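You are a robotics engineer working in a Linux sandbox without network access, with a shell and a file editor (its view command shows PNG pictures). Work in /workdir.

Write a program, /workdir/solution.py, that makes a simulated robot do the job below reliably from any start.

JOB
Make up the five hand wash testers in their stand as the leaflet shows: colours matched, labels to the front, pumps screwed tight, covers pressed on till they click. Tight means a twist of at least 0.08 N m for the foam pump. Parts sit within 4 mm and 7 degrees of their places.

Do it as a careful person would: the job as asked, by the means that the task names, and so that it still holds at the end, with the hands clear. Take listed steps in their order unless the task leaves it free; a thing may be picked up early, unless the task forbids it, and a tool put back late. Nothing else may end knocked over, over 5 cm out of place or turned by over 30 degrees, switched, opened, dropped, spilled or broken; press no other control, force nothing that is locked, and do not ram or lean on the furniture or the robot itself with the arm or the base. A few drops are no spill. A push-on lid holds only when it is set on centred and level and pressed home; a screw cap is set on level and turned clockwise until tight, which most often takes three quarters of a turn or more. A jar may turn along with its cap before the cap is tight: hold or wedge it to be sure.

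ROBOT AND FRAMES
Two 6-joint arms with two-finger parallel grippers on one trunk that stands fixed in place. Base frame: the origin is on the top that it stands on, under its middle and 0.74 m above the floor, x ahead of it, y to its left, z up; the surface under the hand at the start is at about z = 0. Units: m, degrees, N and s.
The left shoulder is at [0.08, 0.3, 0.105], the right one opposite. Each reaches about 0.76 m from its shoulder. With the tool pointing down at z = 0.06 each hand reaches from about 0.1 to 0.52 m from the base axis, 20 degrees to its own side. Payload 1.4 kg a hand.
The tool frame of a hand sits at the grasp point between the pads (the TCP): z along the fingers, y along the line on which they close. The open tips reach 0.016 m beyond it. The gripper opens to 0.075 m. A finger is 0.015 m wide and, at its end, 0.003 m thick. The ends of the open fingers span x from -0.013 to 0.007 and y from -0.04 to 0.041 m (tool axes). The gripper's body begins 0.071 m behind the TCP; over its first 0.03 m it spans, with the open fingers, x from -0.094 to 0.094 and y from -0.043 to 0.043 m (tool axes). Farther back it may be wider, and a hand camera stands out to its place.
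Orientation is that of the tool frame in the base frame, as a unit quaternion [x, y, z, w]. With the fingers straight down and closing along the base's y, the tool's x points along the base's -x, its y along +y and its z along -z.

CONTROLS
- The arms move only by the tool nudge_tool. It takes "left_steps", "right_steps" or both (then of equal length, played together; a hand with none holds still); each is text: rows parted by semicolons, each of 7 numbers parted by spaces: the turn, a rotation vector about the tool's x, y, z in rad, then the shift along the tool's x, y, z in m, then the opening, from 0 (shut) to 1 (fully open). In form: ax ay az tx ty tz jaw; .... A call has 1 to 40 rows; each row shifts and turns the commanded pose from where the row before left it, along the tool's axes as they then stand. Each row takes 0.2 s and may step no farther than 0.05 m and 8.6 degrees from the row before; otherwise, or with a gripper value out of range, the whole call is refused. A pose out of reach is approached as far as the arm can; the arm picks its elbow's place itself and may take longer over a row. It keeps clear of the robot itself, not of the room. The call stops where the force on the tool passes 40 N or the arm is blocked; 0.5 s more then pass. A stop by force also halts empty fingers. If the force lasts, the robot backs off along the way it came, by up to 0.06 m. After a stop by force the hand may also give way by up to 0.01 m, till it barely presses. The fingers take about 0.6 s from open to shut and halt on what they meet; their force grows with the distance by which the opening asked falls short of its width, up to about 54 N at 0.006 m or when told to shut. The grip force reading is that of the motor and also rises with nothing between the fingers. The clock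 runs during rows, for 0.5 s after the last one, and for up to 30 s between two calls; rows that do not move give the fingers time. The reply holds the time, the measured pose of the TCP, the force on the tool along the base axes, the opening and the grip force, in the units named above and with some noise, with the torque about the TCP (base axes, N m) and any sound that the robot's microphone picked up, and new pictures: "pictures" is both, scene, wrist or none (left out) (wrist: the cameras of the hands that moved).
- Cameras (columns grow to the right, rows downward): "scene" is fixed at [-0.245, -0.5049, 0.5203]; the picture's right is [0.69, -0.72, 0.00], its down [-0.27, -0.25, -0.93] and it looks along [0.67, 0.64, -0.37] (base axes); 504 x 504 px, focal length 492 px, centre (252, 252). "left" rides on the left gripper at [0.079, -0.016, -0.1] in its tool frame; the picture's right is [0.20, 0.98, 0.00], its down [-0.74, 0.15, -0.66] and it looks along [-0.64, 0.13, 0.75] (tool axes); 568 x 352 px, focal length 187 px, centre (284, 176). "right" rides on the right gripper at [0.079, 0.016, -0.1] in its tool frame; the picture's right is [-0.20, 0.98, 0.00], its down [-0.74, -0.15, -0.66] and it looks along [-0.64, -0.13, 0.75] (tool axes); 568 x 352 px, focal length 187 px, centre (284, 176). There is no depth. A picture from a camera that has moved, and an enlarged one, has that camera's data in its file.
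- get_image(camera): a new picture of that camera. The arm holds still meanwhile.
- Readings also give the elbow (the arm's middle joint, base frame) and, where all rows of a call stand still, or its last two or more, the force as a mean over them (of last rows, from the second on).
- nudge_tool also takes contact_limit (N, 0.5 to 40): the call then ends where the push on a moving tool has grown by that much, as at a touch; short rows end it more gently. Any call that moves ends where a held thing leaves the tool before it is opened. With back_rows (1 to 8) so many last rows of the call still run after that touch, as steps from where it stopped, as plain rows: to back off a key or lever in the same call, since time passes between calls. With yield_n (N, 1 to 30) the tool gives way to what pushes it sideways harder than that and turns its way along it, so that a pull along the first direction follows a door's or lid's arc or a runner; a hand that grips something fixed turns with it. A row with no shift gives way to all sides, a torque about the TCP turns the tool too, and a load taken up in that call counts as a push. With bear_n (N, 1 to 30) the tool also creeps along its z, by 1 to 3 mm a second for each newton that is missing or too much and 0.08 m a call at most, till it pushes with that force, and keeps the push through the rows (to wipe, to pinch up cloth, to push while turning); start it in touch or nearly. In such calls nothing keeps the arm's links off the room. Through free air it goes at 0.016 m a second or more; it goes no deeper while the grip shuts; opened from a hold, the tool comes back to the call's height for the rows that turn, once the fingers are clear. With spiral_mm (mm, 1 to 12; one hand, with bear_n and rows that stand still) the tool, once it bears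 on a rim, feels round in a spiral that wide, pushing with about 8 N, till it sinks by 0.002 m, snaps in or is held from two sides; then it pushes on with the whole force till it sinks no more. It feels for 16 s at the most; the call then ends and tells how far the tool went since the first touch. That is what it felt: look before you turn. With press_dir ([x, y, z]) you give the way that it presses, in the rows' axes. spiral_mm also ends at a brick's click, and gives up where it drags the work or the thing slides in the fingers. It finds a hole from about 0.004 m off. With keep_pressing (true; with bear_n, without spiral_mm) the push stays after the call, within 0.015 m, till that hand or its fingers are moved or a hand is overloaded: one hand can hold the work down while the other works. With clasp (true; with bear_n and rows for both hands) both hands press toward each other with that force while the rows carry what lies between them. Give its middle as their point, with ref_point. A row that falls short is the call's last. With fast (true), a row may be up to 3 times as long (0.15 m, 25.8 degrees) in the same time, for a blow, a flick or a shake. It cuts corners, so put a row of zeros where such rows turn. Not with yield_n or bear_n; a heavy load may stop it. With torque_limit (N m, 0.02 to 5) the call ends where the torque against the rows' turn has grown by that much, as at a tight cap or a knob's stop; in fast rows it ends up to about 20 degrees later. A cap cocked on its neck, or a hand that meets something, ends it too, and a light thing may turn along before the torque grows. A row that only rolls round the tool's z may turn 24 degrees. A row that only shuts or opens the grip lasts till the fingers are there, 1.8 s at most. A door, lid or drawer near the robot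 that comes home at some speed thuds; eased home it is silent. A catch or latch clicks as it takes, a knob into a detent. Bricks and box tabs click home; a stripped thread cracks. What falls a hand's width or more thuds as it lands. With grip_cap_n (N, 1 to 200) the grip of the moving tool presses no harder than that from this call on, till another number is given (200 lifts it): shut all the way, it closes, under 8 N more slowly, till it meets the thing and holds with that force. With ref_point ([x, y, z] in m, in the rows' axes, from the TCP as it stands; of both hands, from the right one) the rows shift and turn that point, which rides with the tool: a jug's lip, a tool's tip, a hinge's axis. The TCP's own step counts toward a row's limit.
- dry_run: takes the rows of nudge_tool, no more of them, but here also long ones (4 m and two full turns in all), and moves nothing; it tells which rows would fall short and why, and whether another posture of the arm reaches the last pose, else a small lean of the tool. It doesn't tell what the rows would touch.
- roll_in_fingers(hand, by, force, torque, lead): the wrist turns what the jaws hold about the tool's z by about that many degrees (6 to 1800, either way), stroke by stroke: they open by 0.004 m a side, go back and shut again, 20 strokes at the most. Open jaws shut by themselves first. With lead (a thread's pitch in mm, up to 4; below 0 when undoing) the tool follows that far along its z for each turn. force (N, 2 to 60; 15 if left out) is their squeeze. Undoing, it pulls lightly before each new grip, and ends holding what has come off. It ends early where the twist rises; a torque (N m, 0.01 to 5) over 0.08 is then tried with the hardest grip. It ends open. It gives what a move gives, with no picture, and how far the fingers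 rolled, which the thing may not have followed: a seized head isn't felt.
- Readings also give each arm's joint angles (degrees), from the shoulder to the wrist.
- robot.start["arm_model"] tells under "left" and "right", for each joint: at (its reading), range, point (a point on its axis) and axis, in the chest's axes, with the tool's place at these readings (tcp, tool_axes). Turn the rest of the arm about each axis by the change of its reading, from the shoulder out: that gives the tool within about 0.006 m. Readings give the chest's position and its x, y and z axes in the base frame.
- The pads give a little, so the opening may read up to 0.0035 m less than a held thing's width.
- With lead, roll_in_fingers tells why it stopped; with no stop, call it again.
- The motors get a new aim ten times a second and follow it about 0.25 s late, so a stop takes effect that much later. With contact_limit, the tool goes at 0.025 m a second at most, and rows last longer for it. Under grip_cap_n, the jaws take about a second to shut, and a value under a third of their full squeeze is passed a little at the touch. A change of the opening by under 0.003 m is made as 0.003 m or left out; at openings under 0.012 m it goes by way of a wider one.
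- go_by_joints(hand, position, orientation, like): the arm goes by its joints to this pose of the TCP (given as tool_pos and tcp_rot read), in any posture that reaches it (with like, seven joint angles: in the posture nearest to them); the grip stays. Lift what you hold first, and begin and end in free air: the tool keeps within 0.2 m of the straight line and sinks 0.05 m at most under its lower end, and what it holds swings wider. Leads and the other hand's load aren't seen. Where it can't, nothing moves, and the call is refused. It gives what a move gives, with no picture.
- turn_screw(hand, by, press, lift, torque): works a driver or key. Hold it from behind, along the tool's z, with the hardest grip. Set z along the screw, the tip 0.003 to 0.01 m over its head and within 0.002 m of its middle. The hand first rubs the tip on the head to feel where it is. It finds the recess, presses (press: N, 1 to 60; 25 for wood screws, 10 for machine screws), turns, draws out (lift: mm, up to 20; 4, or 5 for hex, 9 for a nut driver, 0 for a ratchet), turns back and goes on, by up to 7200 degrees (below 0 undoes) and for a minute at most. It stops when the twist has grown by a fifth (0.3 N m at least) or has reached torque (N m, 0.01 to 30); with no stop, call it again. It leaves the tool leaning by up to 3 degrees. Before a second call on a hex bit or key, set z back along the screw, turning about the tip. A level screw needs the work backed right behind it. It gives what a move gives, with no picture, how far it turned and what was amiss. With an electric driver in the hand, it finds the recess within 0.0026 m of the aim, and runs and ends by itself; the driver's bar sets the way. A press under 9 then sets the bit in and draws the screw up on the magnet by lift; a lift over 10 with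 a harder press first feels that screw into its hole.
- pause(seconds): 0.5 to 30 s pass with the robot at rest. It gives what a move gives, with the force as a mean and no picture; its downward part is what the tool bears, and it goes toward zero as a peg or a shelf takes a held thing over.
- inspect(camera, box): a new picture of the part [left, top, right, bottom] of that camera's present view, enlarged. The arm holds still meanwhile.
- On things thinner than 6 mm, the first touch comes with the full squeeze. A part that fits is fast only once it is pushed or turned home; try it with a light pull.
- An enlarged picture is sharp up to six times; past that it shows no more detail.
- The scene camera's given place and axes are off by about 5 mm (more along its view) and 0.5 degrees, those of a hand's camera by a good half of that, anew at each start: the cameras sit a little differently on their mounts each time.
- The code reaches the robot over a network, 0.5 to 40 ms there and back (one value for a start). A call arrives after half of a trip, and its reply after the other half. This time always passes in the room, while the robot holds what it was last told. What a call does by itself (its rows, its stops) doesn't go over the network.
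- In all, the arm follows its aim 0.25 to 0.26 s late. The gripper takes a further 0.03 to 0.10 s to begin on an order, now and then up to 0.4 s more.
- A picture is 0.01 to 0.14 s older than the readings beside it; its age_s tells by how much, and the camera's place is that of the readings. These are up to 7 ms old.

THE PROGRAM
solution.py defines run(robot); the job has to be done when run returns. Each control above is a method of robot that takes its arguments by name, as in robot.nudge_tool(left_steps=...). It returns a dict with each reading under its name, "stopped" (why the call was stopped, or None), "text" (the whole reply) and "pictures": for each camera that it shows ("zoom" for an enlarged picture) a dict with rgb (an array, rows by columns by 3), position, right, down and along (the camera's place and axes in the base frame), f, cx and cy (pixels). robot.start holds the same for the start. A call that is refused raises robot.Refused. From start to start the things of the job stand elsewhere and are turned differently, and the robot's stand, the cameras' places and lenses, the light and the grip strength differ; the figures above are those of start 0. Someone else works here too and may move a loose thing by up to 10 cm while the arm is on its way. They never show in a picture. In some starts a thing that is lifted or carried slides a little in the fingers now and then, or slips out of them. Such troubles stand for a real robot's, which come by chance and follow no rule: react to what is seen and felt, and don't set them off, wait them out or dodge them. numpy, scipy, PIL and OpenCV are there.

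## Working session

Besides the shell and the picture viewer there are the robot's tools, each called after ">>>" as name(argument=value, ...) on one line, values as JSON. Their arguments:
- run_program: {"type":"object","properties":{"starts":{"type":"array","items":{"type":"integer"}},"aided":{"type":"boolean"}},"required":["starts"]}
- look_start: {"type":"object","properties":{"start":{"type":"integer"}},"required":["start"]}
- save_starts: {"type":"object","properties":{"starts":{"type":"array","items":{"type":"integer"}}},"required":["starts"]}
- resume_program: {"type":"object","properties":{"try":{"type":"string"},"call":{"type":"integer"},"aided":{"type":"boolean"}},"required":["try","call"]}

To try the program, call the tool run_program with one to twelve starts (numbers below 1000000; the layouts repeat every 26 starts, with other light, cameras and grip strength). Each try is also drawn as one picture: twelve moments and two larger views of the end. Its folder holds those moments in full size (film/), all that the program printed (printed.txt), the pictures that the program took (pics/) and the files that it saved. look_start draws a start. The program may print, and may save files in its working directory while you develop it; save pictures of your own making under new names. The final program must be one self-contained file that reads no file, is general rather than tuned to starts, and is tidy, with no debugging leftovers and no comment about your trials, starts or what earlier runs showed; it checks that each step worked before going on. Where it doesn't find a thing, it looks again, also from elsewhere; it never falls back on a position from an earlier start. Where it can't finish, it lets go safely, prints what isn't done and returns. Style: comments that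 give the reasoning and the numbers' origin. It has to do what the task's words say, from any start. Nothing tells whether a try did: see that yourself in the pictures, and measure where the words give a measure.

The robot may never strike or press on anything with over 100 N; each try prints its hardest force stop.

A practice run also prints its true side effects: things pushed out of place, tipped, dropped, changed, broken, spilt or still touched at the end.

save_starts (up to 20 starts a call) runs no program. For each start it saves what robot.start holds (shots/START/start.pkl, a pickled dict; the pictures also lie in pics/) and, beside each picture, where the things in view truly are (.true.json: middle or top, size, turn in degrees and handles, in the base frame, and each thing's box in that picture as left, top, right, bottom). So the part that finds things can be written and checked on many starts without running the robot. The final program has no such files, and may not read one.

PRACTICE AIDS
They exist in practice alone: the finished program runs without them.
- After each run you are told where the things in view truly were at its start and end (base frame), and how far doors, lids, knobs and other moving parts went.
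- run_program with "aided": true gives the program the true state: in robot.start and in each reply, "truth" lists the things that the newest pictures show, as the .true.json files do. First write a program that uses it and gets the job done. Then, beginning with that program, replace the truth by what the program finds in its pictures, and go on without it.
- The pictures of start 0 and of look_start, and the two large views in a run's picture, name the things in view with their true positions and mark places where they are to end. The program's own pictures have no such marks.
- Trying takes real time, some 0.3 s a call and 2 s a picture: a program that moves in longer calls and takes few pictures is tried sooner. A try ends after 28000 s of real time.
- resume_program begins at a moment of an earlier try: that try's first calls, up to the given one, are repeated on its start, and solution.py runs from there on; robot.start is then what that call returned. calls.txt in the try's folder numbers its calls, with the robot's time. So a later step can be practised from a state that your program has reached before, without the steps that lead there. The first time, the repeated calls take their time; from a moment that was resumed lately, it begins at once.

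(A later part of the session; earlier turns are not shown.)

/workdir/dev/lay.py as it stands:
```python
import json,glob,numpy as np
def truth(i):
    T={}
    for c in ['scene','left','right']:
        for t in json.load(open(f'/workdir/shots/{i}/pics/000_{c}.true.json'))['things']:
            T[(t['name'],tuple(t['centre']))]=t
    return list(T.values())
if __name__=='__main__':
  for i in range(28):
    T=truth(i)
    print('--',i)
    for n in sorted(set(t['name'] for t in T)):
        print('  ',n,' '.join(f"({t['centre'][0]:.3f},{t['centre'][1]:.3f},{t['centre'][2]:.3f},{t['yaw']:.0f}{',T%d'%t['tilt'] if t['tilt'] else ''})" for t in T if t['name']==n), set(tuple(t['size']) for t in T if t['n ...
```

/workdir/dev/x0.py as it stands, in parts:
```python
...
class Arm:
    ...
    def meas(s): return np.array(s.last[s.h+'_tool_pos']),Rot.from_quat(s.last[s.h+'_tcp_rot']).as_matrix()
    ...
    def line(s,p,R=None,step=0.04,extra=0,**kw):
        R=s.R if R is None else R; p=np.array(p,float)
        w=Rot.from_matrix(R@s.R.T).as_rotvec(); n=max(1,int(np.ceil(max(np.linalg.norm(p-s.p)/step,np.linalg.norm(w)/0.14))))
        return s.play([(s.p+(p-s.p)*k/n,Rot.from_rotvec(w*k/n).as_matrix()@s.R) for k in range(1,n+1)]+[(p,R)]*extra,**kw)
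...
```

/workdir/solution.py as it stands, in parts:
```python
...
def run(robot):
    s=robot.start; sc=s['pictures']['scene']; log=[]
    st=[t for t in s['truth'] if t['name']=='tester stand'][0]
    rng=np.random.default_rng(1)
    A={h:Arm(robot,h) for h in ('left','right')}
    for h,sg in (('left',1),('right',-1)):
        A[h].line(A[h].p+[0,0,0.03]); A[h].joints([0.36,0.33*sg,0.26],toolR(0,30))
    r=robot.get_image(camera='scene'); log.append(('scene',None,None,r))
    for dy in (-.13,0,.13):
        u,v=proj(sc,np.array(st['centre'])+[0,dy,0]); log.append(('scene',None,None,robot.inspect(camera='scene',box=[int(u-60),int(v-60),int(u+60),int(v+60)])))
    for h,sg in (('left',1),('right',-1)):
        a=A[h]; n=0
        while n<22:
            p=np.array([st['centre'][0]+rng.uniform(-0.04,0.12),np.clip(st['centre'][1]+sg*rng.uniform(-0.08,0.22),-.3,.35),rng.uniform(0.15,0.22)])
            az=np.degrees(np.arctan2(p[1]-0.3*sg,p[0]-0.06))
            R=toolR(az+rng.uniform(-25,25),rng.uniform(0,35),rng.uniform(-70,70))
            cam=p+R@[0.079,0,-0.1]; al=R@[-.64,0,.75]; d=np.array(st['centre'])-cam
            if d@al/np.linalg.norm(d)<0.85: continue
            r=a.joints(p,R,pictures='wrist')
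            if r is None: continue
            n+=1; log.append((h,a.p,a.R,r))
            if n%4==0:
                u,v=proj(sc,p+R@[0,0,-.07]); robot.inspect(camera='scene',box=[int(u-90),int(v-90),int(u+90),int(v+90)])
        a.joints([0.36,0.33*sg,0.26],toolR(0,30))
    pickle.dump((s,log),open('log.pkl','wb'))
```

View /workdir/dev/m.png

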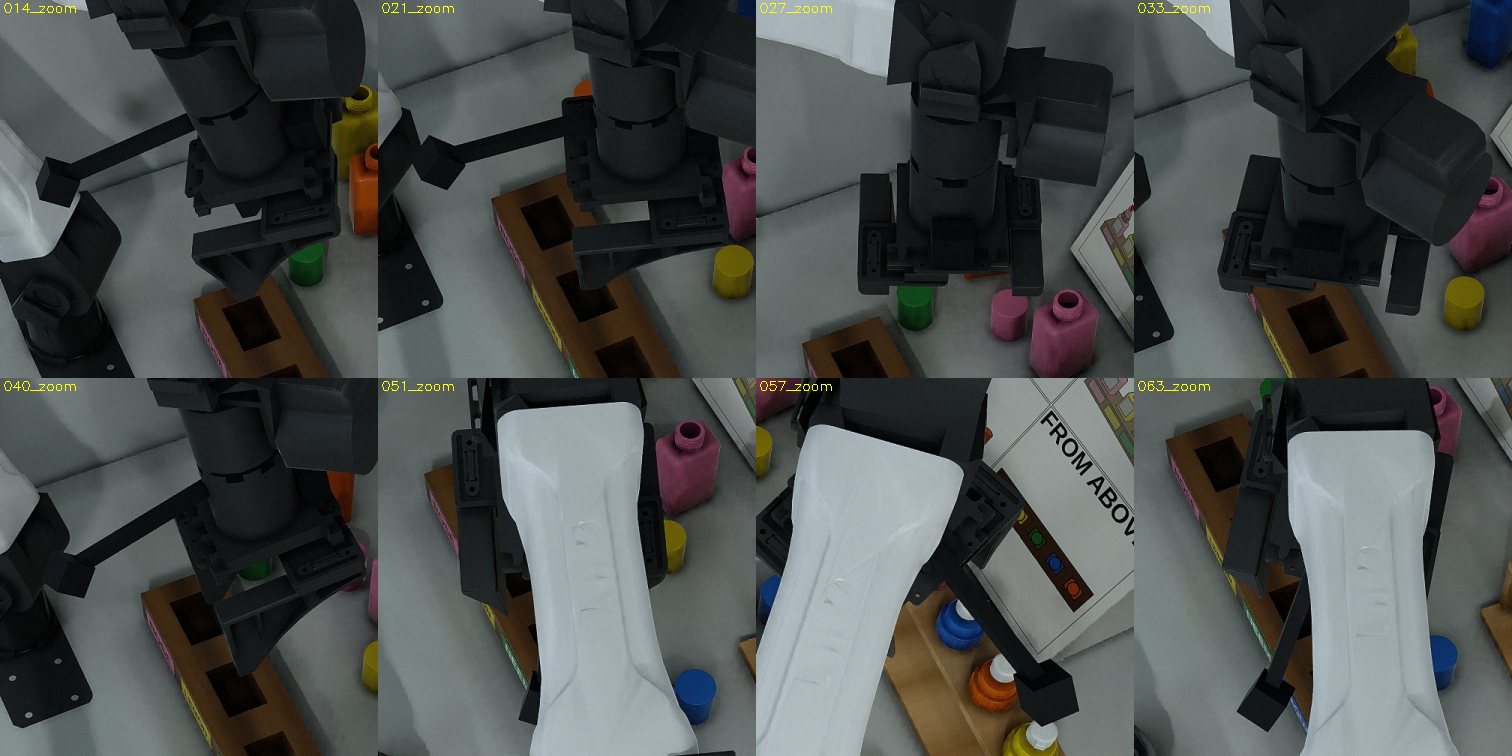

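View /workdir/dev/m2.png

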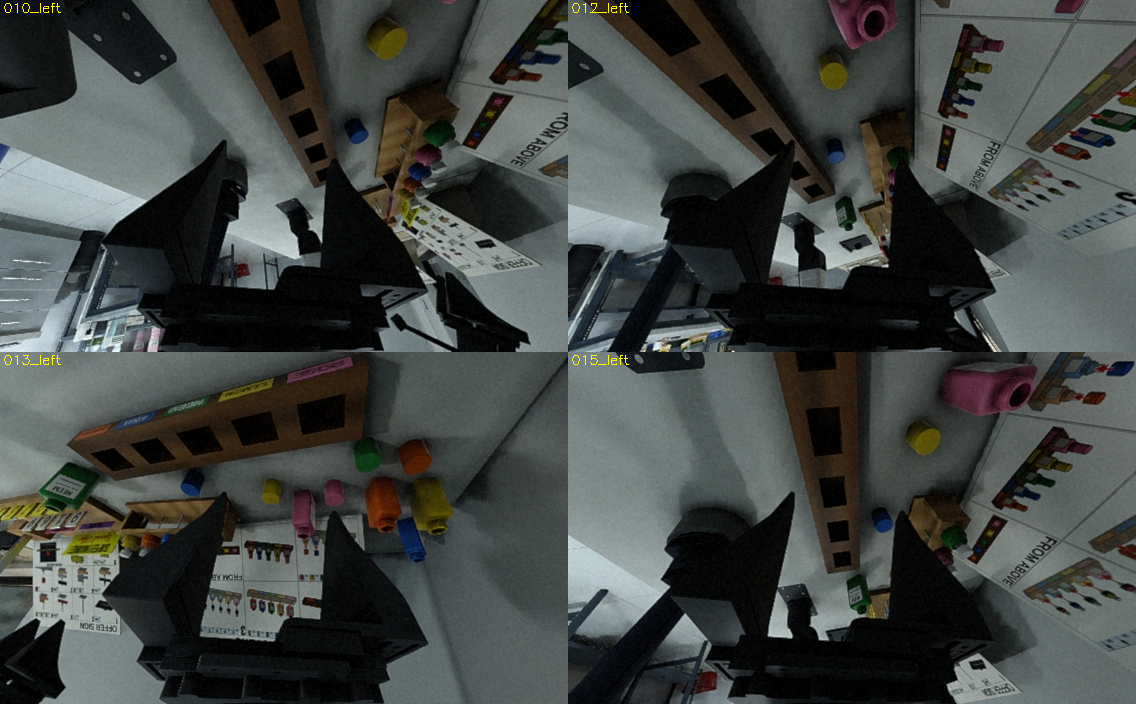

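```bash
cd /workdir; cat > dev/col.py <<'E'
import pickle,json,numpy as np,cv2,sys
sys.path.insert(0,'dev')
from lay import truth
from x0 import proj
ims=[]
H=np.zeros((256,360),np.float32)
for i in range(28):
    s=pickle.load(open(f'shots/{i}/start.pkl','rb'))
    out=[]
    for c in ('scene','left','right'):
        p=s['pictures'][c]; im=p['rgb'].astype(np.float32)
        hsv=cv2.cvtColor(im/255,cv2.COLOR_RGB2HSV)
        g=im[(hsv[...,1]<0.3)&(hsv[...,2]>0.2)]
        med=np.median(g,0); ratio=np.median(g/g.mean(1,keepdims=True),0)
        out.append('%s %s %3.0f'%(c[0],np.round(ratio,2),med.mean()))
        im=cv2.GaussianBlur(im/ratio,(0,0),0.8); hsv=cv2.cvtColor(im/255,cv2.COLOR_RGB2HSV)
        if c!='right':
            m=(hsv[...,2]>0.12)
            np.add.at(H,((hsv[...,1][m]*255).astype(int),hsv[...,0][m].astype(int)%360),1)
    if i%3==0: print(i,' | '.join(out))
    ims.append(cv2.resize(s['pictures']['scene']['rgb'],(300,300),interpolation=cv2.INTER_AREA))
V=cv2.applyColorMap(np.clip(np.log1p(np.roll(H,60,1))*36,0,255).astype(np.uint8),cv2.COLORMAP_JET)
V=cv2.resize(V,None,fx=3,fy=2,interpolation=0)
for h in range(-60,300,20): cv2.putText(V,str(h),((h+60)*3,12),0,0.4,(0,0,0),1); cv2.line(V,((h+60)*3,0),((h+60)*3,512),(90,90,90),1)
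cv2.imwrite('dev/m2.png',V)
ims=ims[9:27]
cv2.imwrite('dev/m.png',np.vstack([np.hstack(ims[r*6:r*6+6]) for r in range(3)])[:,:,::-1])
E
python3 dev/col.py
```

```text
0 s [0.92 1.01 1.08] 128 | l [0.95 1.01 1.04] 114 | r [0.95 1.01 1.04] 116
3 s [0.94 1.03 1.02] 102 | l [0.96 1.03 1.01]  82 | r [0.99 1.02 0.99] 127
6 s [0.93 1.03 1.04] 115 | l [0.96 1.03 1.01]  80 | r [0.98 1.03 0.99] 106
9 s [0.95 1.   1.04]  87 | l [0.98 1.   1.01]  86 | r [0.98 1.01 1.01] 103
12 s [1.04 1.02 0.94]  92 | l [1.03 1.   0.97]  83 | r [1.01 1.02 0.97] 121
15 s [1.   1.04 0.96]  99 | l [1.03 1.04 0.94]  83 | r [0.97 1.04 0.99]  97
18 s [0.97 1.02 1.01] 109 | l [0.96 1.02 1.01]  85 | r [0.97 1.02 1.01]  91
21 s [1.07 1.02 0.91] 118 | l [1.04 1.03 0.93] 121 | r [1.08 1.03 0.9 ] 130
24 s [0.93 1.   1.07]  89 | l [0.95 1.   1.05]  89 | r [0.97 1.   1.03] 103
27 s [0.92 1.02 1.05] 125 | l [0.96 1.04 1.01] 109 | r [0.96 1.02 1.02] 130
```

View /workdir/dev/m.png

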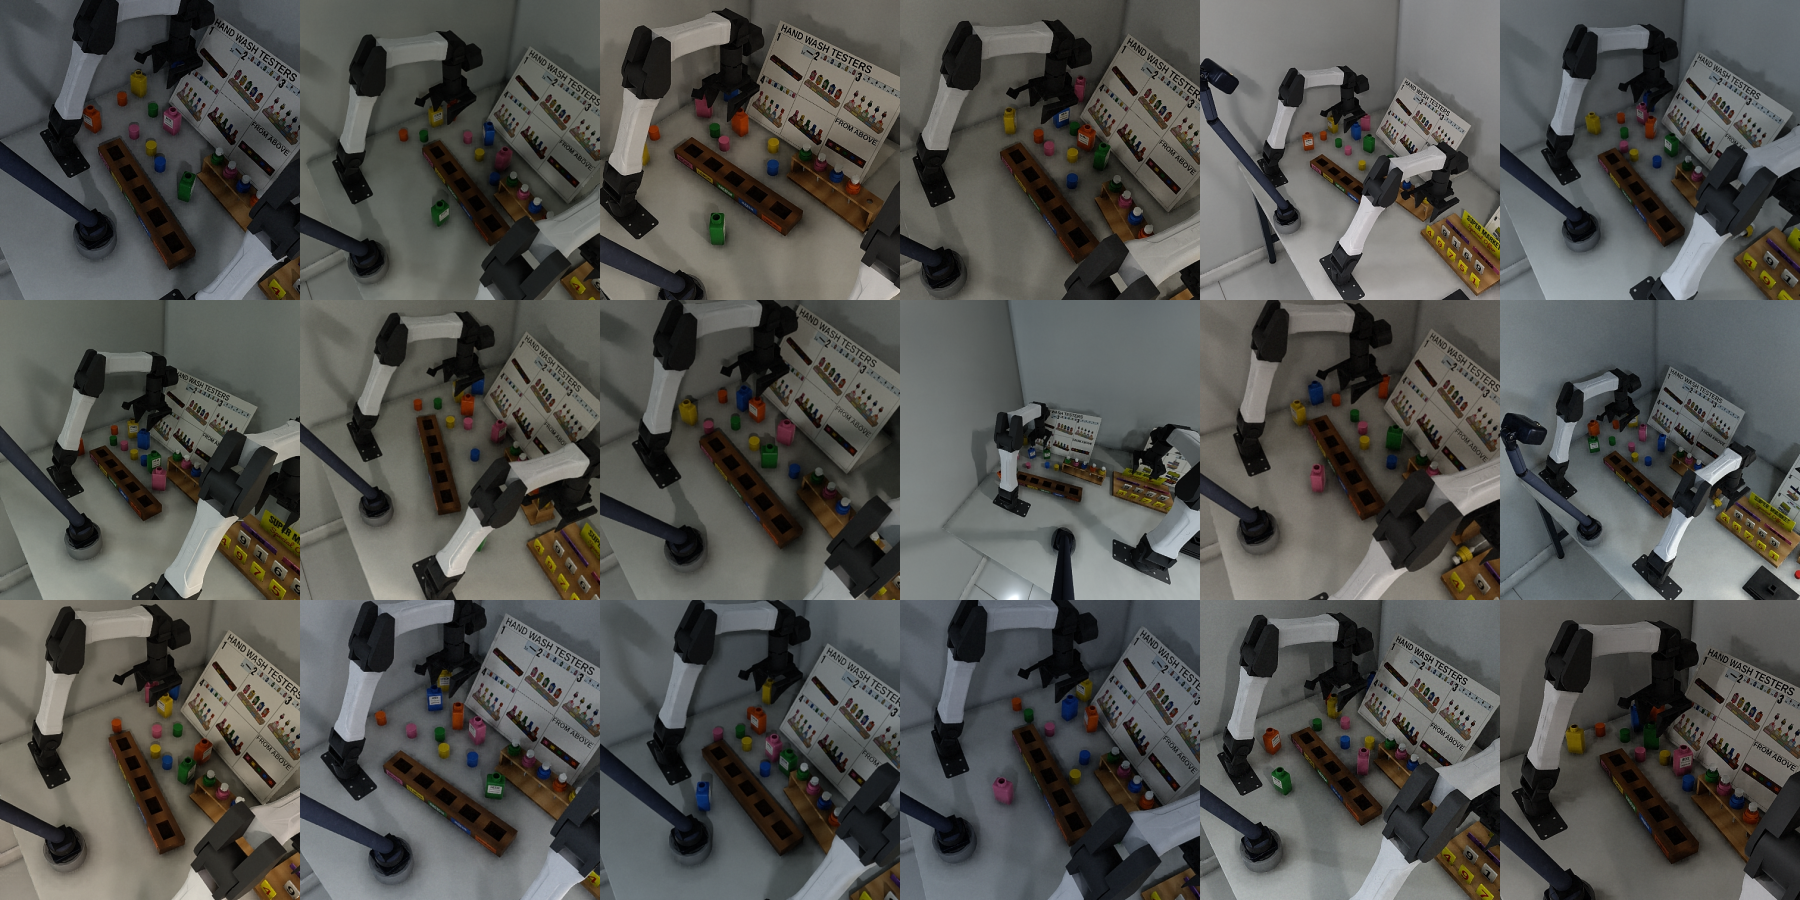

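View /workdir/dev/m2.png

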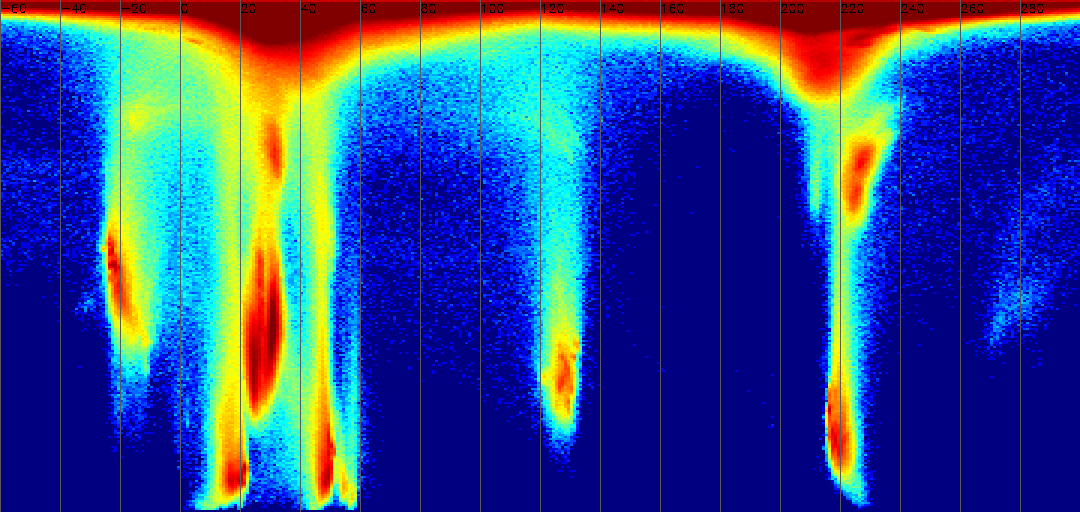

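```bash
cd /workdir; cat > dev/meas.py <<'E'
import json,numpy as np,cv2
def load(f):
    p={k:(np.array(v) if isinstance(v,list) else v) for k,v in json.load(open(f+'.json')).items()}; p['rgb']=cv2.imread(f+'.png')[:,:,::-1]; return p
def rect(p,O,ex,ey,w,h,s=8000,gam=0.6):
    # plane view with mm grid ticks
    ex=np.array(ex,float);ey=np.array(ey,float)
    U,V=np.meshgrid((np.arange(int(w*s))/s-w/2),(np.arange(int(h*s))/s-h/2))
    d=np.array(O)+U[...,None]*ex+V[...,None]*ey-p['position']; z=d@p['along']
    im=cv2.remap(np.ascontiguousarray(p['rgb']),(p['cx']-.5+p['f']*(d@p['right'])/z).astype('f4'),(p['cy']-.5+p['f']*(d@p['down'])/z).astype('f4'),cv2.INTER_CUBIC)
    im=(255*(im/255.)**gam).astype(np.uint8)[:,:,::-1].copy()
    for k in range(-100,101,5):
        x=int((k/1000+w/2)*s);y=int((k/1000+h/2)*s)
        cv2.line(im,(x,0),(x,12 if k%10 else 20),(0,0,255)); cv2.line(im,(0,y),(12 if k%10 else 20,y),(0,0,255))
        if k%10==0: cv2.putText(im,str(k),(x+2,30),0,.4,(0,0,255)); cv2.putText(im,str(k),(22,y),0,.4,(0,0,255))
    return im
if __name__=='__main__':
    d='runs/004_start6/pics/'
    a=np.radians(-83); ex=[np.cos(a),np.sin(a),0]; ey=[np.sin(a),-np.cos(a),0]
    i1=rect(load(d+'010_zoom'),np.array([.234,.054,.034])-.125*np.array(ex),ex,ey,.16,.09,gam=.45)
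    p=load(d+'009_zoom'); a=np.radians(-10); ax=np.array([np.cos(a)*.961,np.sin(a)*.961,.276])
    i2=rect(p,[.382,-.286,.022],ax,[np.sin(a),-np.cos(a),0],.16,.06)
    cv2.imwrite('dev/m.png',np.vstack([i1,i2]))
E
python3 dev/meas.py
```

```text
(no output)
```

View /workdir/dev/m.png

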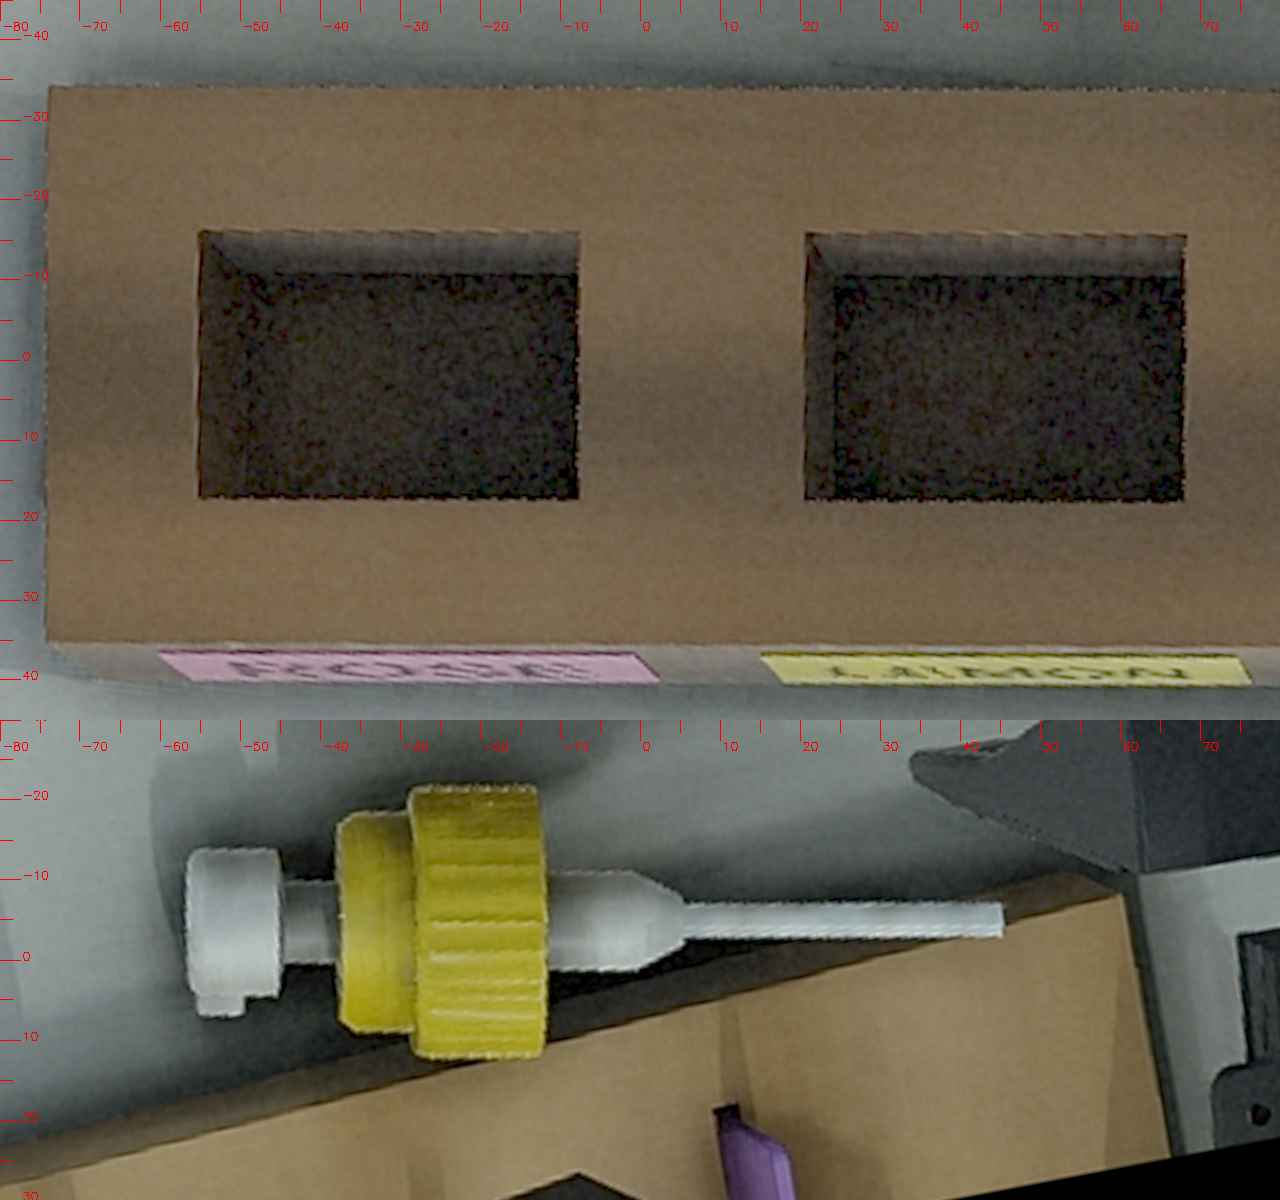

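```bash
cd /workdir
cat > dev/m2.py <<'E'
from meas import *
d='runs/005_start5/pics/'
out=[]
for f,c,yaw in (('001',[.322,.031,.044],-83),('003',[.422,.212,.044],159),('005',[.258,.41,.044],110)):
    p=load(d+f+'_zoom'); v=np.array(c)-p['position']; v[2]=0; v/=np.linalg.norm(v)
    out.append(rect(p,c,[v[1],-v[0],0],[0,0,-1],.07,.135,s=7000))
cv2.imwrite('dev/m.png',np.hstack(out))
E
PYTHONPATH=dev python3 dev/m2.py
```

```text
Traceback (most recent call last):
  File "/workdir/dev/m2.py", line 1, in <module>
    from meas import *
  File "/workdir/dev/meas.py", line 1, in <module>
    import json,numpy as np,cv2
ModuleNotFoundError: No module named 'cv2'
```

View /workdir/dev/m.png

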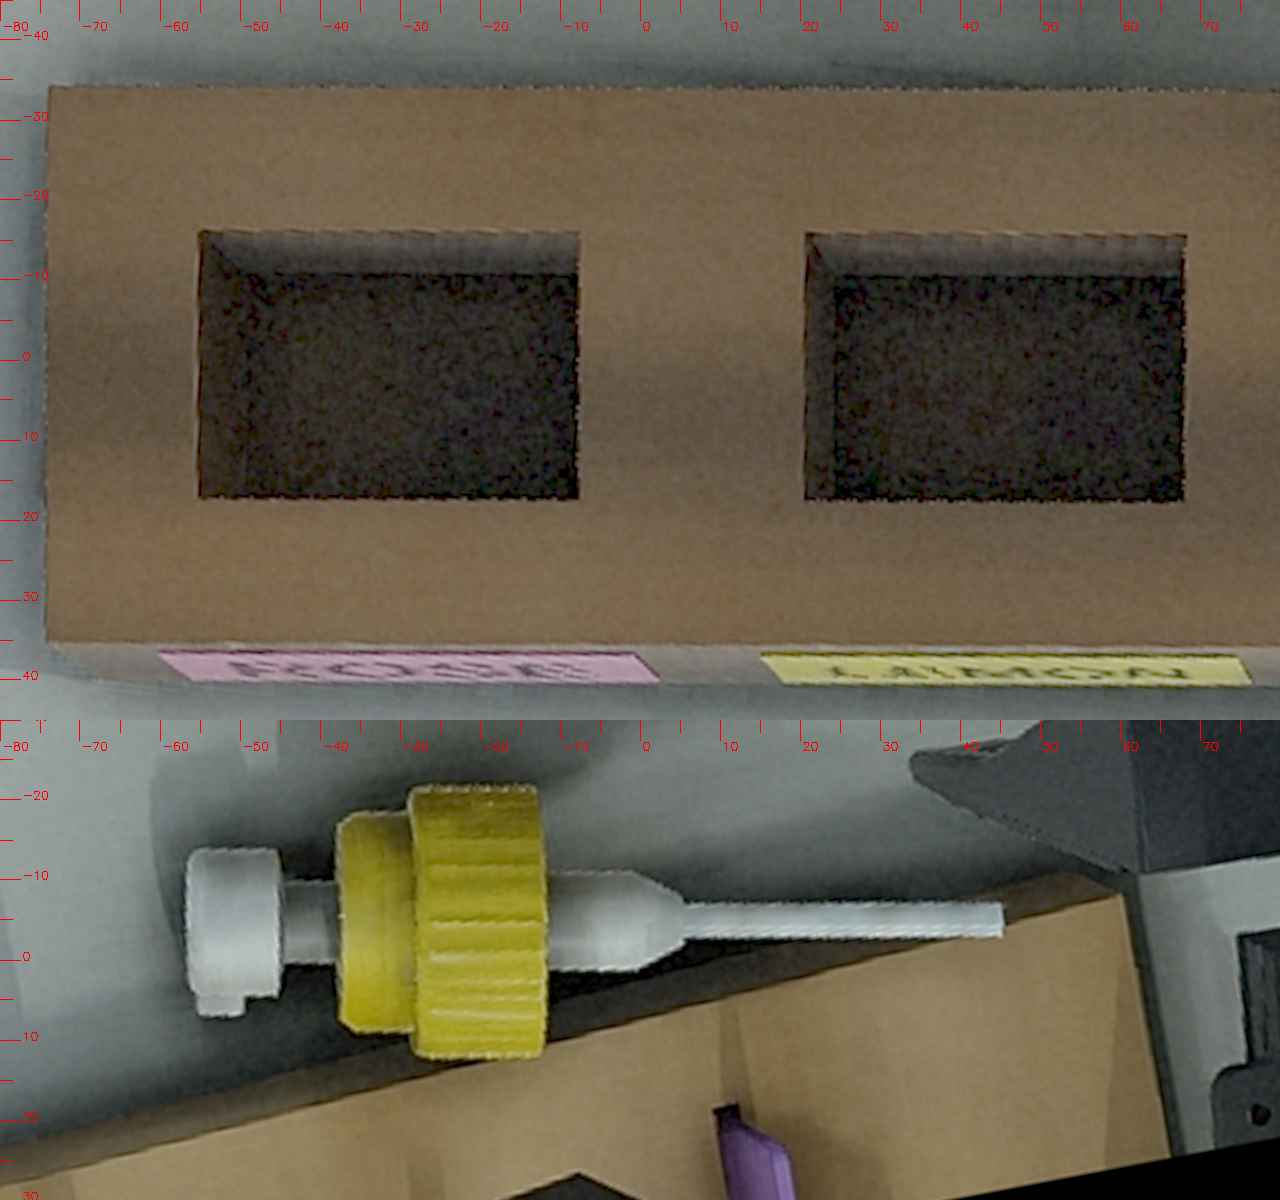

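```bash
cd /workdir; mkdir -p src; cat > src/10_geom.py <<'E'
import math

import cv2
import numpy as np
from scipy.spatial import ConvexHull

MM = 0.001
DEG = math.pi / 180
UP = np.array([0.0, 0.0, 1.0])


class Trouble(Exception):
    """A step did not work out; the text says what was seen or felt."""


# ---------------------------------------------------------------- poses

def rot(vector):
    return cv2.Rodrigues(np.asarray(vector, float))[0]


def rotvec(R):
    """The rotation vector of R; the sine form keeps very small turns exact."""
    v = np.array([R[2, 1] - R[1, 2], R[0, 2] - R[2, 0], R[1, 0] - R[0, 1]]) / 2
    s, c = np.linalg.norm(v), (np.trace(R) - 1) / 2
    if c < -0.9:
        return cv2.Rodrigues(np.ascontiguousarray(R))[0].ravel()
    return v * (math.atan2(s, c) / s) if s > 1e-9 else v


def pose(p=(0, 0, 0), R=None):
    T = np.eye(4)
    T[:3, 3] = p
    if R is not None:
        T[:3, :3] = R
    return T


def standing(x, y, z=0.0, yaw=0.0):
    return pose((x, y, z), rot(UP * yaw))


def inverse(T):
    return pose(-T[:3, :3].T @ T[:3, 3], T[:3, :3].T)


def place(T, points):
    return np.asarray(points) @ T[:3, :3].T + T[:3, 3]


def shifted(T, by):
    return pose(T[:3, 3] + by, T[:3, :3])


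def twisted(T, twist):
    """T after a shift (first three) and a turn (last three) along its own axes."""
    return T @ pose(twist[:3], rot(twist[3:]))


def gap(A, B):
    """Shift and turn, along the base axes, that lead from A to B."""
    return np.r_[B[:3, 3] - A[:3, 3], rotvec(B[:3, :3] @ A[:3, :3].T)]


def moved(T, step):
    """T after a shift and turn along the base axes: undoes gap()."""
    return pose(T[:3, 3] + step[:3], rot(step[3:]) @ T[:3, :3])


def own_axes(T):
    """Maps a small motion along T's own axes to (shift at the base origin, turn)."""
    R, M = T[:3, :3], np.zeros((6, 6))
    M[:3, :3] = M[3:, 3:] = R
    M[:3, 3:] = np.cross(T[:3, 3], R.T).T
    return M


def yaw_of(T):
    return math.atan2(T[1, 0], T[0, 0])


def lean_of(T):
    return math.acos(np.clip(T[2, 2], -1, 1))


def wrap(angle):
    return (angle + math.pi) % (2 * math.pi) - math.pi


def unit(v):
    return v / np.linalg.norm(v)


def size(v):
    return float(np.linalg.norm(v))
E
cat > src/20_shapes.py <<'E'
# ---------------------------------------------------------------- shapes
# Sizes in mm, measured in enlarged pictures. Each thing's frame is at the middle of its foot.

COLOURS = ("pink", "yellow", "green", "blue", "orange")


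def ring(z, half_x, half_y=None, corner=None, n=8):
    """Points round a rounded rectangle, or a circle if only a radius is given."""
    half_y = half_x if half_y is None else half_y
    corner = half_x if corner is None else corner
    a = (np.arange(4 * n) + 0.5) * math.pi / (2 * n)
    c, s = np.cos(a), np.sin(a)
    x = np.sign(c) * (half_x - corner) + corner * c
    y = np.sign(s) * (half_y - corner) + corner * s
    return np.c_[x, y, np.full(4 * n, z)] * MM


class Solid:
    """A convex piece. Its corners give its outline, its faces tell what it hides."""

    def __init__(self, look, corners, coarse=None):
        self.look, self.corners = look, corners
        faces = ConvexHull(corners if coarse is None else coarse).equations
        self.faces = faces[np.unique(np.round(faces, 4), axis=0, return_index=True)[1]]

    def hides(self, eye, points, margin):
        """Which lines of sight from eye to points pass through the piece grown by margin."""
        normals = self.faces[:, :3]
        at_eye = normals @ eye + self.faces[:, 3] - margin
        rate = (points - eye) @ normals.T
        cross = -at_eye / np.where(np.abs(rate) < 1e-12, 1e-12, rate)
        enter = np.where(rate < 0, cross, 0).max(1)
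        leave = np.where(rate >= 0, cross, np.inf).min(1)
        return (enter < leave) & (enter < 1), enter < leave


def turned(look, *rings):
    return Solid(look, np.vstack([ring(*r) for r in rings]), np.vstack([ring(*r, n=4) for r in rings]))


def block(look, x, y, z):
    return Solid(look, np.array([(a, b, c) for a in x for b in y for c in z]) * MM)


class Shape:
    """Convex pieces, and the rims of holes, which look darker inside."""

    def __init__(self, solids, rims=()):
        self.solids, self.rims = solids, rims
        self.corners = np.vstack([s.corners for s in solids])
        self.middle = (self.corners.min(0) + self.corners.max(0)) / 2
        self.radius = np.linalg.norm(self.corners - self.middle, axis=1).max()
E
cat > src/30_picture.py <<'E'
# ---------------------------------------------------------------- pictures

# Hue (degrees) and saturation of each paint and of the wood, with the grey top made neutral.
PAINT = {"pink": (-32, -2, 0.27, 0.85), "yellow": (41, 54, 0.62, 1.2), "green": (105, 150, 0.38, 1.2),
         "blue": (207, 232, 0.52, 1.2), "orange": (3, 23.5, 0.81, 1.2), "wood": (17, 39, 0.30, 0.83)}


def hue_and_saturation(rgb):
    hsv = cv2.cvtColor(np.ascontiguousarray(rgb, np.float32), cv2.COLOR_RGB2HSV)
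    # Grain makes near-black pixels look colourful, so their saturation is faded out.
    return (hsv[..., 0] + 60) % 360 - 60, hsv[..., 1] * np.clip((hsv[..., 2] - 6) / 10, 0, 1)


def paint_share(hue, saturation, look):
    """0 to 1: how well each pixel matches a paint."""
    low, high, pale, deep = PAINT[look]
    by_hue = np.minimum(hue - low, high - hue) / 4 + 0.5
    by_saturation = np.minimum(saturation - pale, deep - saturation) / 0.1 + 0.5
    return np.clip(by_hue, 0, 1) * np.clip(by_saturation, 0, 1)


def grey_balance(rgb):
    """The colour cast, from the nearly grey pixels: top and walls fill most of a whole picture."""
    pixels = rgb[::3, ::3].reshape(-1, 3).astype(np.float32)
    top = pixels.max(1)
    grey = pixels[(top > 45) & (top < 245) & (top - pixels.min(1) < 0.3 * top)]
    return np.median(grey / grey.mean(1, keepdims=True), 0)


class Picture:
    """A picture with its lens. `frame` is where the camera is now believed to have been."""

    def __init__(self, data, camera, balance):
        self.camera, self.f = camera, data["f"]
        self.centre = np.array([data["cx"], data["cy"]]) - 0.5
        self.rgb = cv2.GaussianBlur(data["rgb"].astype(np.float32) / balance, (0, 0), 0.7)
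        self.extent = np.array(self.rgb.shape[1::-1])
        axes = rot(rotvec(np.array([data["right"], data["down"], data["along"]], float).T))
        self.frame = self.told = pose(data["position"], axes)

    def project(self, points):
        """Pixels and depths of points given in the base frame."""
        local = (points - self.frame[:3, 3]) @ self.frame[:3, :3]
        depth = local[..., 2]
        return local[..., :2] / np.maximum(depth, 1e-3)[..., None] * self.f + self.centre, depth

    def shows(self, pixels, depth, border=0):
        return (depth > 0.015) & (pixels >= border).all(-1) & (pixels <= self.extent - 1 - border).all(-1)

    def rays(self, pixels):
        flat = (np.asarray(pixels, float) - self.centre) / self.f
        return np.concatenate([flat, np.ones_like(flat[..., :1])], -1) @ self.frame[:3, :3].T

    def sample(self, pixels):
        pixels = pixels.astype(np.float32)
        return cv2.remap(self.rgb, pixels[..., 0], pixels[..., 1], cv2.INTER_LINEAR, borderMode=cv2.BORDER_REPLICATE)

    def find_edges(self, pixels, normals, look, reach):
        """How far along each outward normal the true edge lies (px), and how clear it is (0 to 1)."""
        band = 4
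        steps = np.arange(-reach - band, reach + band + 1)
        lines = pixels[:, None] + steps[:, None] * normals[:, None]
        side = (normals[:, ::-1] * (1, -1))[:, None]
        profile = sum(self.sample(lines + k * side) for k in (-1, 0, 1)) / 3
        if look in PAINT:
            level = paint_share(*hue_and_saturation(profile), look)
        else:
            level = np.log(profile.mean(2) + 6) * (-1.6 if look == "dark" else 2.5)
        sums = np.cumsum(np.pad(level, ((0, 0), (1, 0))), 1)
        at = np.arange(band, len(steps) - band)
        contrast = ((sums[:, at] - sums[:, at - band]) - (sums[:, at + band + 1] - sums[:, at + 1])) / band
        if look == "white":
            contrast = np.abs(contrast)
        # Of several edges the nearer one is likelier.
        nearness = 1 - 0.5 * (steps[at] / (reach + 1)) ** 2
        best = at[np.argmax(np.tanh(contrast) * nearness, 1)]
        rows = np.arange(len(pixels))
        clear = np.clip(contrast[rows, best - band], 0, 1)
        # A paint's share flips off-centre in a blurred edge; the steepest colour change does not.
        slope = np.zeros(level.shape)
        slope[:, 1:-1] = np.linalg.norm(profile[:, 2:] - profile[:, :-2], axis=2)
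        near = best[:, None] + np.arange(-2, 3)
        peak = near[rows, np.argmax(slope[rows[:, None], near], 1)]
        a, b, c = (slope[rows, peak + k] for k in (-1, 0, 1))
        fraction = np.clip((a - c) / np.minimum(2 * (a - 2 * b + c), -1e-6), -0.5, 0.5)
        inside = self.shows(lines[rows, peak], np.ones(len(rows)), border=band)
        return steps[peak] + fraction, clear * inside


def along_loop(picture, loop, spacing):
    """Evenly spread points on a closed line in space, with their normals out of it in the picture."""
    eye, axis = picture.frame[:3, 3], picture.frame[:3, 2]
    a, b = loop, np.roll(loop, -1, 0)
    da, db = (a - eye) @ axis, (b - eye) @ axis
    front = np.minimum(da, db) > 0.015
    pa, pb = picture.project(a)[0], picture.project(b)[0]
    length = np.linalg.norm(pb - pa, axis=1) * front
    ends = np.cumsum(length)
    marks = np.arange(spacing / 2, ends[-1], max(spacing, ends[-1] / 2000))
    k = np.searchsorted(ends, marks)
    share = 1 - (ends[k] - marks) / length[k]
    share = share * da[k] / (share * da[k] + (1 - share) * db[k])
    points = a[k] + share[:, None] * (b[k] - a[k])
    normals = ((pb - pa)[k] / length[k, None])[:, ::-1] * (1, -1)
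    # Which way round the loop runs is judged in space, as part of it may lie behind the camera.
    if np.cross(a - loop.mean(0), b - loop.mean(0)).sum(0) @ (loop.mean(0) - eye) < 0:
        normals = -normals
    return points, normals


def outline_loop(eye, corners):
    """The corners of a convex piece that make its outline as seen from eye, in order."""
    rays = corners - eye
    rays /= np.linalg.norm(rays, axis=1, keepdims=True)
    axis = unit(rays.mean(0))
    u = unit(np.cross(axis, (0.6, 0.64, 0.48)))
    flat = np.c_[rays @ u, rays @ np.cross(axis, u)] / np.maximum(rays @ axis, 0.02)[:, None]
    return corners[cv2.convexHull(flat.astype(np.float32) * 1000, returnPoints=False).ravel()]


def outline(picture, thing, others, spacing=5):
    """Visible edge points of a thing: a list of (look, points, normals), one for each piece."""
    eye, T = picture.frame[:3, 3], thing.frame
    loops = [(s.look, s, outline_loop(eye, place(T, s.corners))) for s in thing.shape.solids if s.look]
    if (eye - T[:3, 3]) @ T[:3, 2] > thing.shape.corners[:, 2].max():
        loops += [("dark", None, place(T, rim)) for rim in thing.shape.rims]
    found = []
    for look, solid, loop in loops:
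        points, normals = along_loop(picture, loop, spacing)
        keep = picture.shows(*picture.project(points), border=3)
        points, normals = points[keep], normals[keep]
        if not len(points):
            continue
        look = thing.colour if look == "own" else look
        keep = np.ones(len(points), bool)
        if solid is not None:
            own_eye, own_points = place(inverse(T), eye), place(inverse(T), points)
            for other in thing.shape.solids:
                if other is not solid:
                    before, in_line = other.hides(own_eye, own_points, 0.3 * MM)
                    keep &= ~(in_line if other.look == solid.look else before)
        keep &= ~hidden(eye, points, [o for o in others if o is not thing])
        if keep.any():
            found.append((look, points[keep], normals[keep]))
    return found


def hidden(eye, points, things):
    """Which points lie behind one of the things."""
    result = np.zeros(len(points), bool)
    rays = points - eye
    rays /= np.linalg.norm(rays, axis=1, keepdims=True)
    for thing in things:
        to_middle = place(thing.frame, thing.shape.middle) - eye
        near = to_middle @ to_middle - np.maximum(rays @ to_middle, 0) ** 2 < (thing.shape.radius + thing.blur) ** 2
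        if near.any():
            back = inverse(thing.frame)
            own_eye, own_points = place(back, eye), place(back, points[near])
            for solid in thing.shape.solids:
                result[near] |= solid.hides(own_eye, own_points, thing.blur)[0]
    return result
E
cat > dev/ba.py <<'E'
# offline bundle adjustment: free camera per picture, planar things, free dimensions
import sys,pickle,json,glob
for f in ('10_geom','20_shapes','30_picture'): exec(open(f'/workdir/src/{f}.py').read())
D0=dict(bx=23,by=16,bc=3,bsh=67,bsh2=71,bsi=3,bneck0=75,nr=11.5,bore=8.5,btop=87,bfoot=1.5,cr=15.7,ch=34,px=23.9,py=16.8,pitch=76,sx=195,sy=35,sh=34,
        pr=16.6,pz0=57,pz1=73.5,tr=13.5,tz=82.5,hr=9,hz0=90,hz1=102)
def shapes(d):
    g=type('G',(),d)
    bottle=Shape([turned('own',(0,g.bx-g.bfoot,g.by-g.bfoot,g.bc-1),(2,g.bx,g.by,g.bc),(g.bsh,g.bx,g.by,g.bc),(g.bsh2,g.bx-g.bsi,g.by-g.bsi,g.bc-1),(g.bneck0,g.nr)),
                  turned('own',(g.bneck0-2,g.nr),(g.btop-1,g.nr),(g.btop,g.nr-.7))],[ring(g.btop,g.bore)])
    cover=Shape([turned('own',(0,g.cr),(g.ch-.7,g.cr),(g.ch,g.cr-.7))])
    stand=Shape([block('wood',(-g.sx,g.sx),(-g.sy,g.sy),(0,g.sh))],[np.array([(k*g.pitch+a*g.px,b*g.py,g.sh) for a,b in((1,1),(-1,1),(-1,-1),(1,-1))])*MM for k in range(-2,3)])
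    pump=Shape([turned('own',(g.pz0,g.pr-.5),(g.pz0+1,g.pr),(g.pz1-1,g.pr),(g.pz1,g.pr-.7)),turned('own',(g.pz1-1,g.tr),(g.tz-1.5,g.tr),(g.tz,g.tr-1.2)),
        turned(None,(g.tz,5),(g.hz0,5)),turned('white',(g.hz0,g.hr),(g.hz1-1,g.hr),(g.hz1,g.hr-1))])
    return {'tester bottle':bottle,'pump cover':cover,'tester stand':stand,'foam pump':pump}
class Th:
    blur=0.001
def mkthings(truth,S):
    out=[]
    for t in truth:
        if t['name'] not in S or t['tilt']: continue
        o=Th();o.name=t['name'];o.shape=S[o.name];o.frame=standing(*t['centre'][:2],0.014 if o.name=='foam pump' else 0,t['yaw']*DEG);o.true=o.frame.copy();o.colour=None;out.append(o)
    return out
def colour_things(things,pics):
    for o in things:
        if o.name=='tester stand': continue
        sc=np.zeros(5)
        for p in pics:
            X=place(o.frame,np.array([(0,0,z) for z in {'tester bottle':(.05,.06,.07),'pump cover':(.02,.025,.03),'foam pump':(.062,.066,.07)}[o.name]])); uv,d=p.project(X)
            if p.shows(uv,d).all():
                hs=hue_and_saturation(p.sample(uv[None])); sc+=[paint_share(*hs,c).sum() for c in COLOURS]
        o.colour=COLOURS[sc.argmax()] if sc.max()>1 else None
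def jac(p,X,n):
    uv,d=p.project(X); R=p.frame[:3,:3]
    g=(np.c_[n*p.f,-((uv-p.centre)*n).sum(1)]/d[:,None])@R.T
    return uv,np.c_[g,np.cross(X,g)]
def finger_mask(p):
    return None
def edges(p,things,reach,rims=True):
    out=[]
    for k,o in enumerate(things):
        if o.colour is None and o.name!='tester stand': continue
        for look,X,n in outline(p,o,things+getattr(p,'extra',[])):
            if look=='dark' and not rims: continue
            uv,J=jac(p,X,n); r,c=p.find_edges(uv,n,look,reach)
            m=c>0.35
            if m.any(): out.append((k,look,X[m],n[m],r[m],c[m],J[m]))
    return out
def fitcam(p,things,sched):
    for reach in sched:
        E=edges(p,things,reach,rims=reach<8)
        if not E: return 0
        J=-np.vstack([e[6] for e in E])@own_axes(p.frame); r=np.hstack([e[4] for e in E]); x=np.zeros(6)
        for it in range(5):
            w=1/(1+((r-J@x)/max(0.5,reach/6*(2 if it==0 else 1)))**2)
            x=np.linalg.solve((J.T*w)@J+np.diag([1/.003**2]*3+[1/.02**2]*3),(J.T*w)@r)
        p.frame=twisted(p.frame,x)
    p.res=r-J@x; return (np.abs(p.res)<1).sum()
def draw(p,things,sc=1):
    im=cv2.resize((255*(np.clip(p.rgb,0,255)/255)**.7).astype(np.uint8)[:,:,::-1],None,fx=sc,fy=sc,interpolation=cv2.INTER_CUBIC)
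    for o in things:
        for look,X,n in outline(p,o,things,spacing=5/sc*1.5):
            for u in p.project(X)[0]: cv2.circle(im,tuple(np.round(((u+.5)*sc-.5)*16).astype(int)),10,(255,255,0),-1,16,4)
    return im
def fingers(T,w=0.075):
    out=[]
    for sg in (1,-1):
        o=Th();o.frame=T;o.blur=0.004
        o.shape=Shape([Solid(None,np.array([(x,sg*(w*500+y),z) for x,y,z in[(-10,0,16),(7,0,16),(-10,3,16),(7,3,16),(-30,0,-60),(30,0,-60),(-30,22,-60),(30,22,-60)]])*MM)]);out.append(o)
    o=Th();o.frame=T;o.blur=0.004;o.shape=Shape([block(None,(-45,45),(-50,50),(-120,-68))]);out.append(o)
    return out
E
cat > dev/t1.py <<'E'
exec(open('/workdir/dev/ba.py').read())
from scipy.spatial.transform import Rotation as Rot
import time
S=shapes(D0); ALL={}
for st in (3,6,9):
    s,log=pickle.load(open(f'runs/006_start{st}/log.pkl','rb'))
    things=mkthings(s['truth'],S)
    bal={c:grey_balance(s['pictures'][c]['rgb']) for c in s['pictures']}
    sp=Picture(log[0][3]['pictures']['scene'],'scene',bal['scene']); colour_things(things,[sp,Picture(s['pictures']['scene'],'scene',bal['scene'])])
    t0=time.time(); pics=[]
    for h,pc,Rc,r in log:
        if h=='scene': continue
        p=Picture(r['pictures'][h],h,bal[h]); p.tool=pose(r[h+'_tool_pos'],Rot.from_quat(r[h+'_tcp_rot']).as_matrix()); p.q=np.radians(np.array(r[h+'_joint angles'])[[0,1,3,4,5,6]])
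        mount=inverse(p.tool)@p.told
        for sched in ((24,16),(12,8),(5,3,3)):
            p.extra=fingers(p.frame@inverse(mount)); n=fitcam(p,things,sched)
        g=gap(p.tool,p.frame@inverse(mount)); pics.append(p)
        if st==3 and len(pics)%2: print(h[0],n,'%.2f'%np.median(np.abs(p.res)),np.round(g[:3]*1000,1),np.round(g[3:]/DEG,1),np.round(p.q/DEG))
    print(time.time()-t0)
    ALL[st]=(s,things,pics)
    if st==3: cv2.imwrite('dev/m.png',np.vstack([np.hstack([draw(p,things,1.5) for p in pics[k:k+2]]) for k in (3,25)]))
pickle.dump({k:(v[0],[(o.name,o.colour,o.frame) for o in v[1]],[(p.camera,p.tool,p.told,p.frame,p.q) for p in v[2]]) for k,v in ALL.items()},open('dev/t1.pkl','wb'))
E
python3 dev/t1.py
```

```text
l 176 0.23 [ 5.7  4.1 -8. ] [ 1.8  3.9 -0.4] [ 30.  -2.  91.  84.  90. -68.]
l 192 0.16 [  3.2   4.5 -10.9] [ 3.2  3.1 -0.8] [ 40.  -9.  99.  69.  84. -77.]
l 201 0.23 [10.8 11.1 -8.4] [ 4.3  2.  -0.4] [ 66. -11. 106.  75.  97. -38.]
l 128 0.47 [ 6.2 19.2 -2.5] [ 0.5  5.4 -1.4] [ 42. -16. 109.  79.  92.  52.]
l 91 1.25 [-19.9  19.8   4.4] [-0.5 -2.3 -2.2] [ 45. -14. 103.  80.  93.  77.]
l 207 0.25 [  6.8   8.5 -10. ] [ 3.1  2.9 -0.8] [ 46. -21. 118.  61. 104. -31.]
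l 306 0.48 [ 6.9 12.3 -7.7] [ 2.9  3.2 -0.7] [ 47. -15. 102.  81.  92.  -9.]
l 225 0.38 [ 9.2 13.5 -7.6] [ 3.5  2.3 -0.6] [ 59. -12. 102.  78.  93. -13.]
l 194 0.25 [ 2.9 17.7 -7.2] [ 1.8  3.2 -1. ] [ 42. -12. 103.  83.  91.  52.]
l 270 0.32 [ 8.5 13.1 -7.9] [ 2.9  2.3 -0.6] [52. -3. 92. 82. 88. -7.]
l 229 0.25 [  3.9   3.5 -10.1] [ 2.1  3.5 -0.7] [ 30. -18. 101.  76.  90. -46.]
r 239 0.12 [-1.9 -4.5 -2.4] [-2.  -1.5  2.2] [70. 28. 59. 81. 88. 47.]
r 328 0.21 [ 7.1 -4.9 -0.9] [-1.8 -1.4  2. ] [ 78.  14.  78.  75.  87. -65.]
r 256 0.17 [ 3.8 -6.2 -0.5] [-2.1 -1.1  1.9] [ 63. -12. 106.  61.  90. -49.]
r 221 0.24 [ 2.2 -7.6 -0.9] [-2.1 -0.7  2. ] [ 56. -25. 116.  58.  93. -31.]
r 295 0.15 [-0.8 -5.1 -0.3] [-2.3 -1.1  1.7] [57. -5. 94. 70. 89. 40.]
r 250 0.26 [ 2.8 -7.  -1.1] [-1.8 -1.4  1.7] [ 55. -17. 112.  62.  84. -53.]
r 233 0.18 [ 4.  -4.9  2.5] [-2.3  1.2  2.4] [42. -5. 91. 82. 83.  6.]
r 265 0.24 [ 6.5 -6.2 -0.7] [-2.  -1.7  1.2] [ 59. -42. 126.  65.  84. -76.]
r 208 0.30 [-0.8 -6.7 -0.8] [-1.9 -1.1  1.6] [ 44. -14. 109.  56.  87. -52.]
r 283 0.23 [ 3.  -7.1 -2.3] [-1.9 -1.3  1.7] [ 55. -13. 107.  58.  80. -45.]
r 246 0.21 [ 7.  -6.1  0.3] [-1.4 -1.1  2.1] [ 73.   1.  93.  79.  87. -44.]
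6.003153324127197
3.793536424636841
6.261920928955078
```

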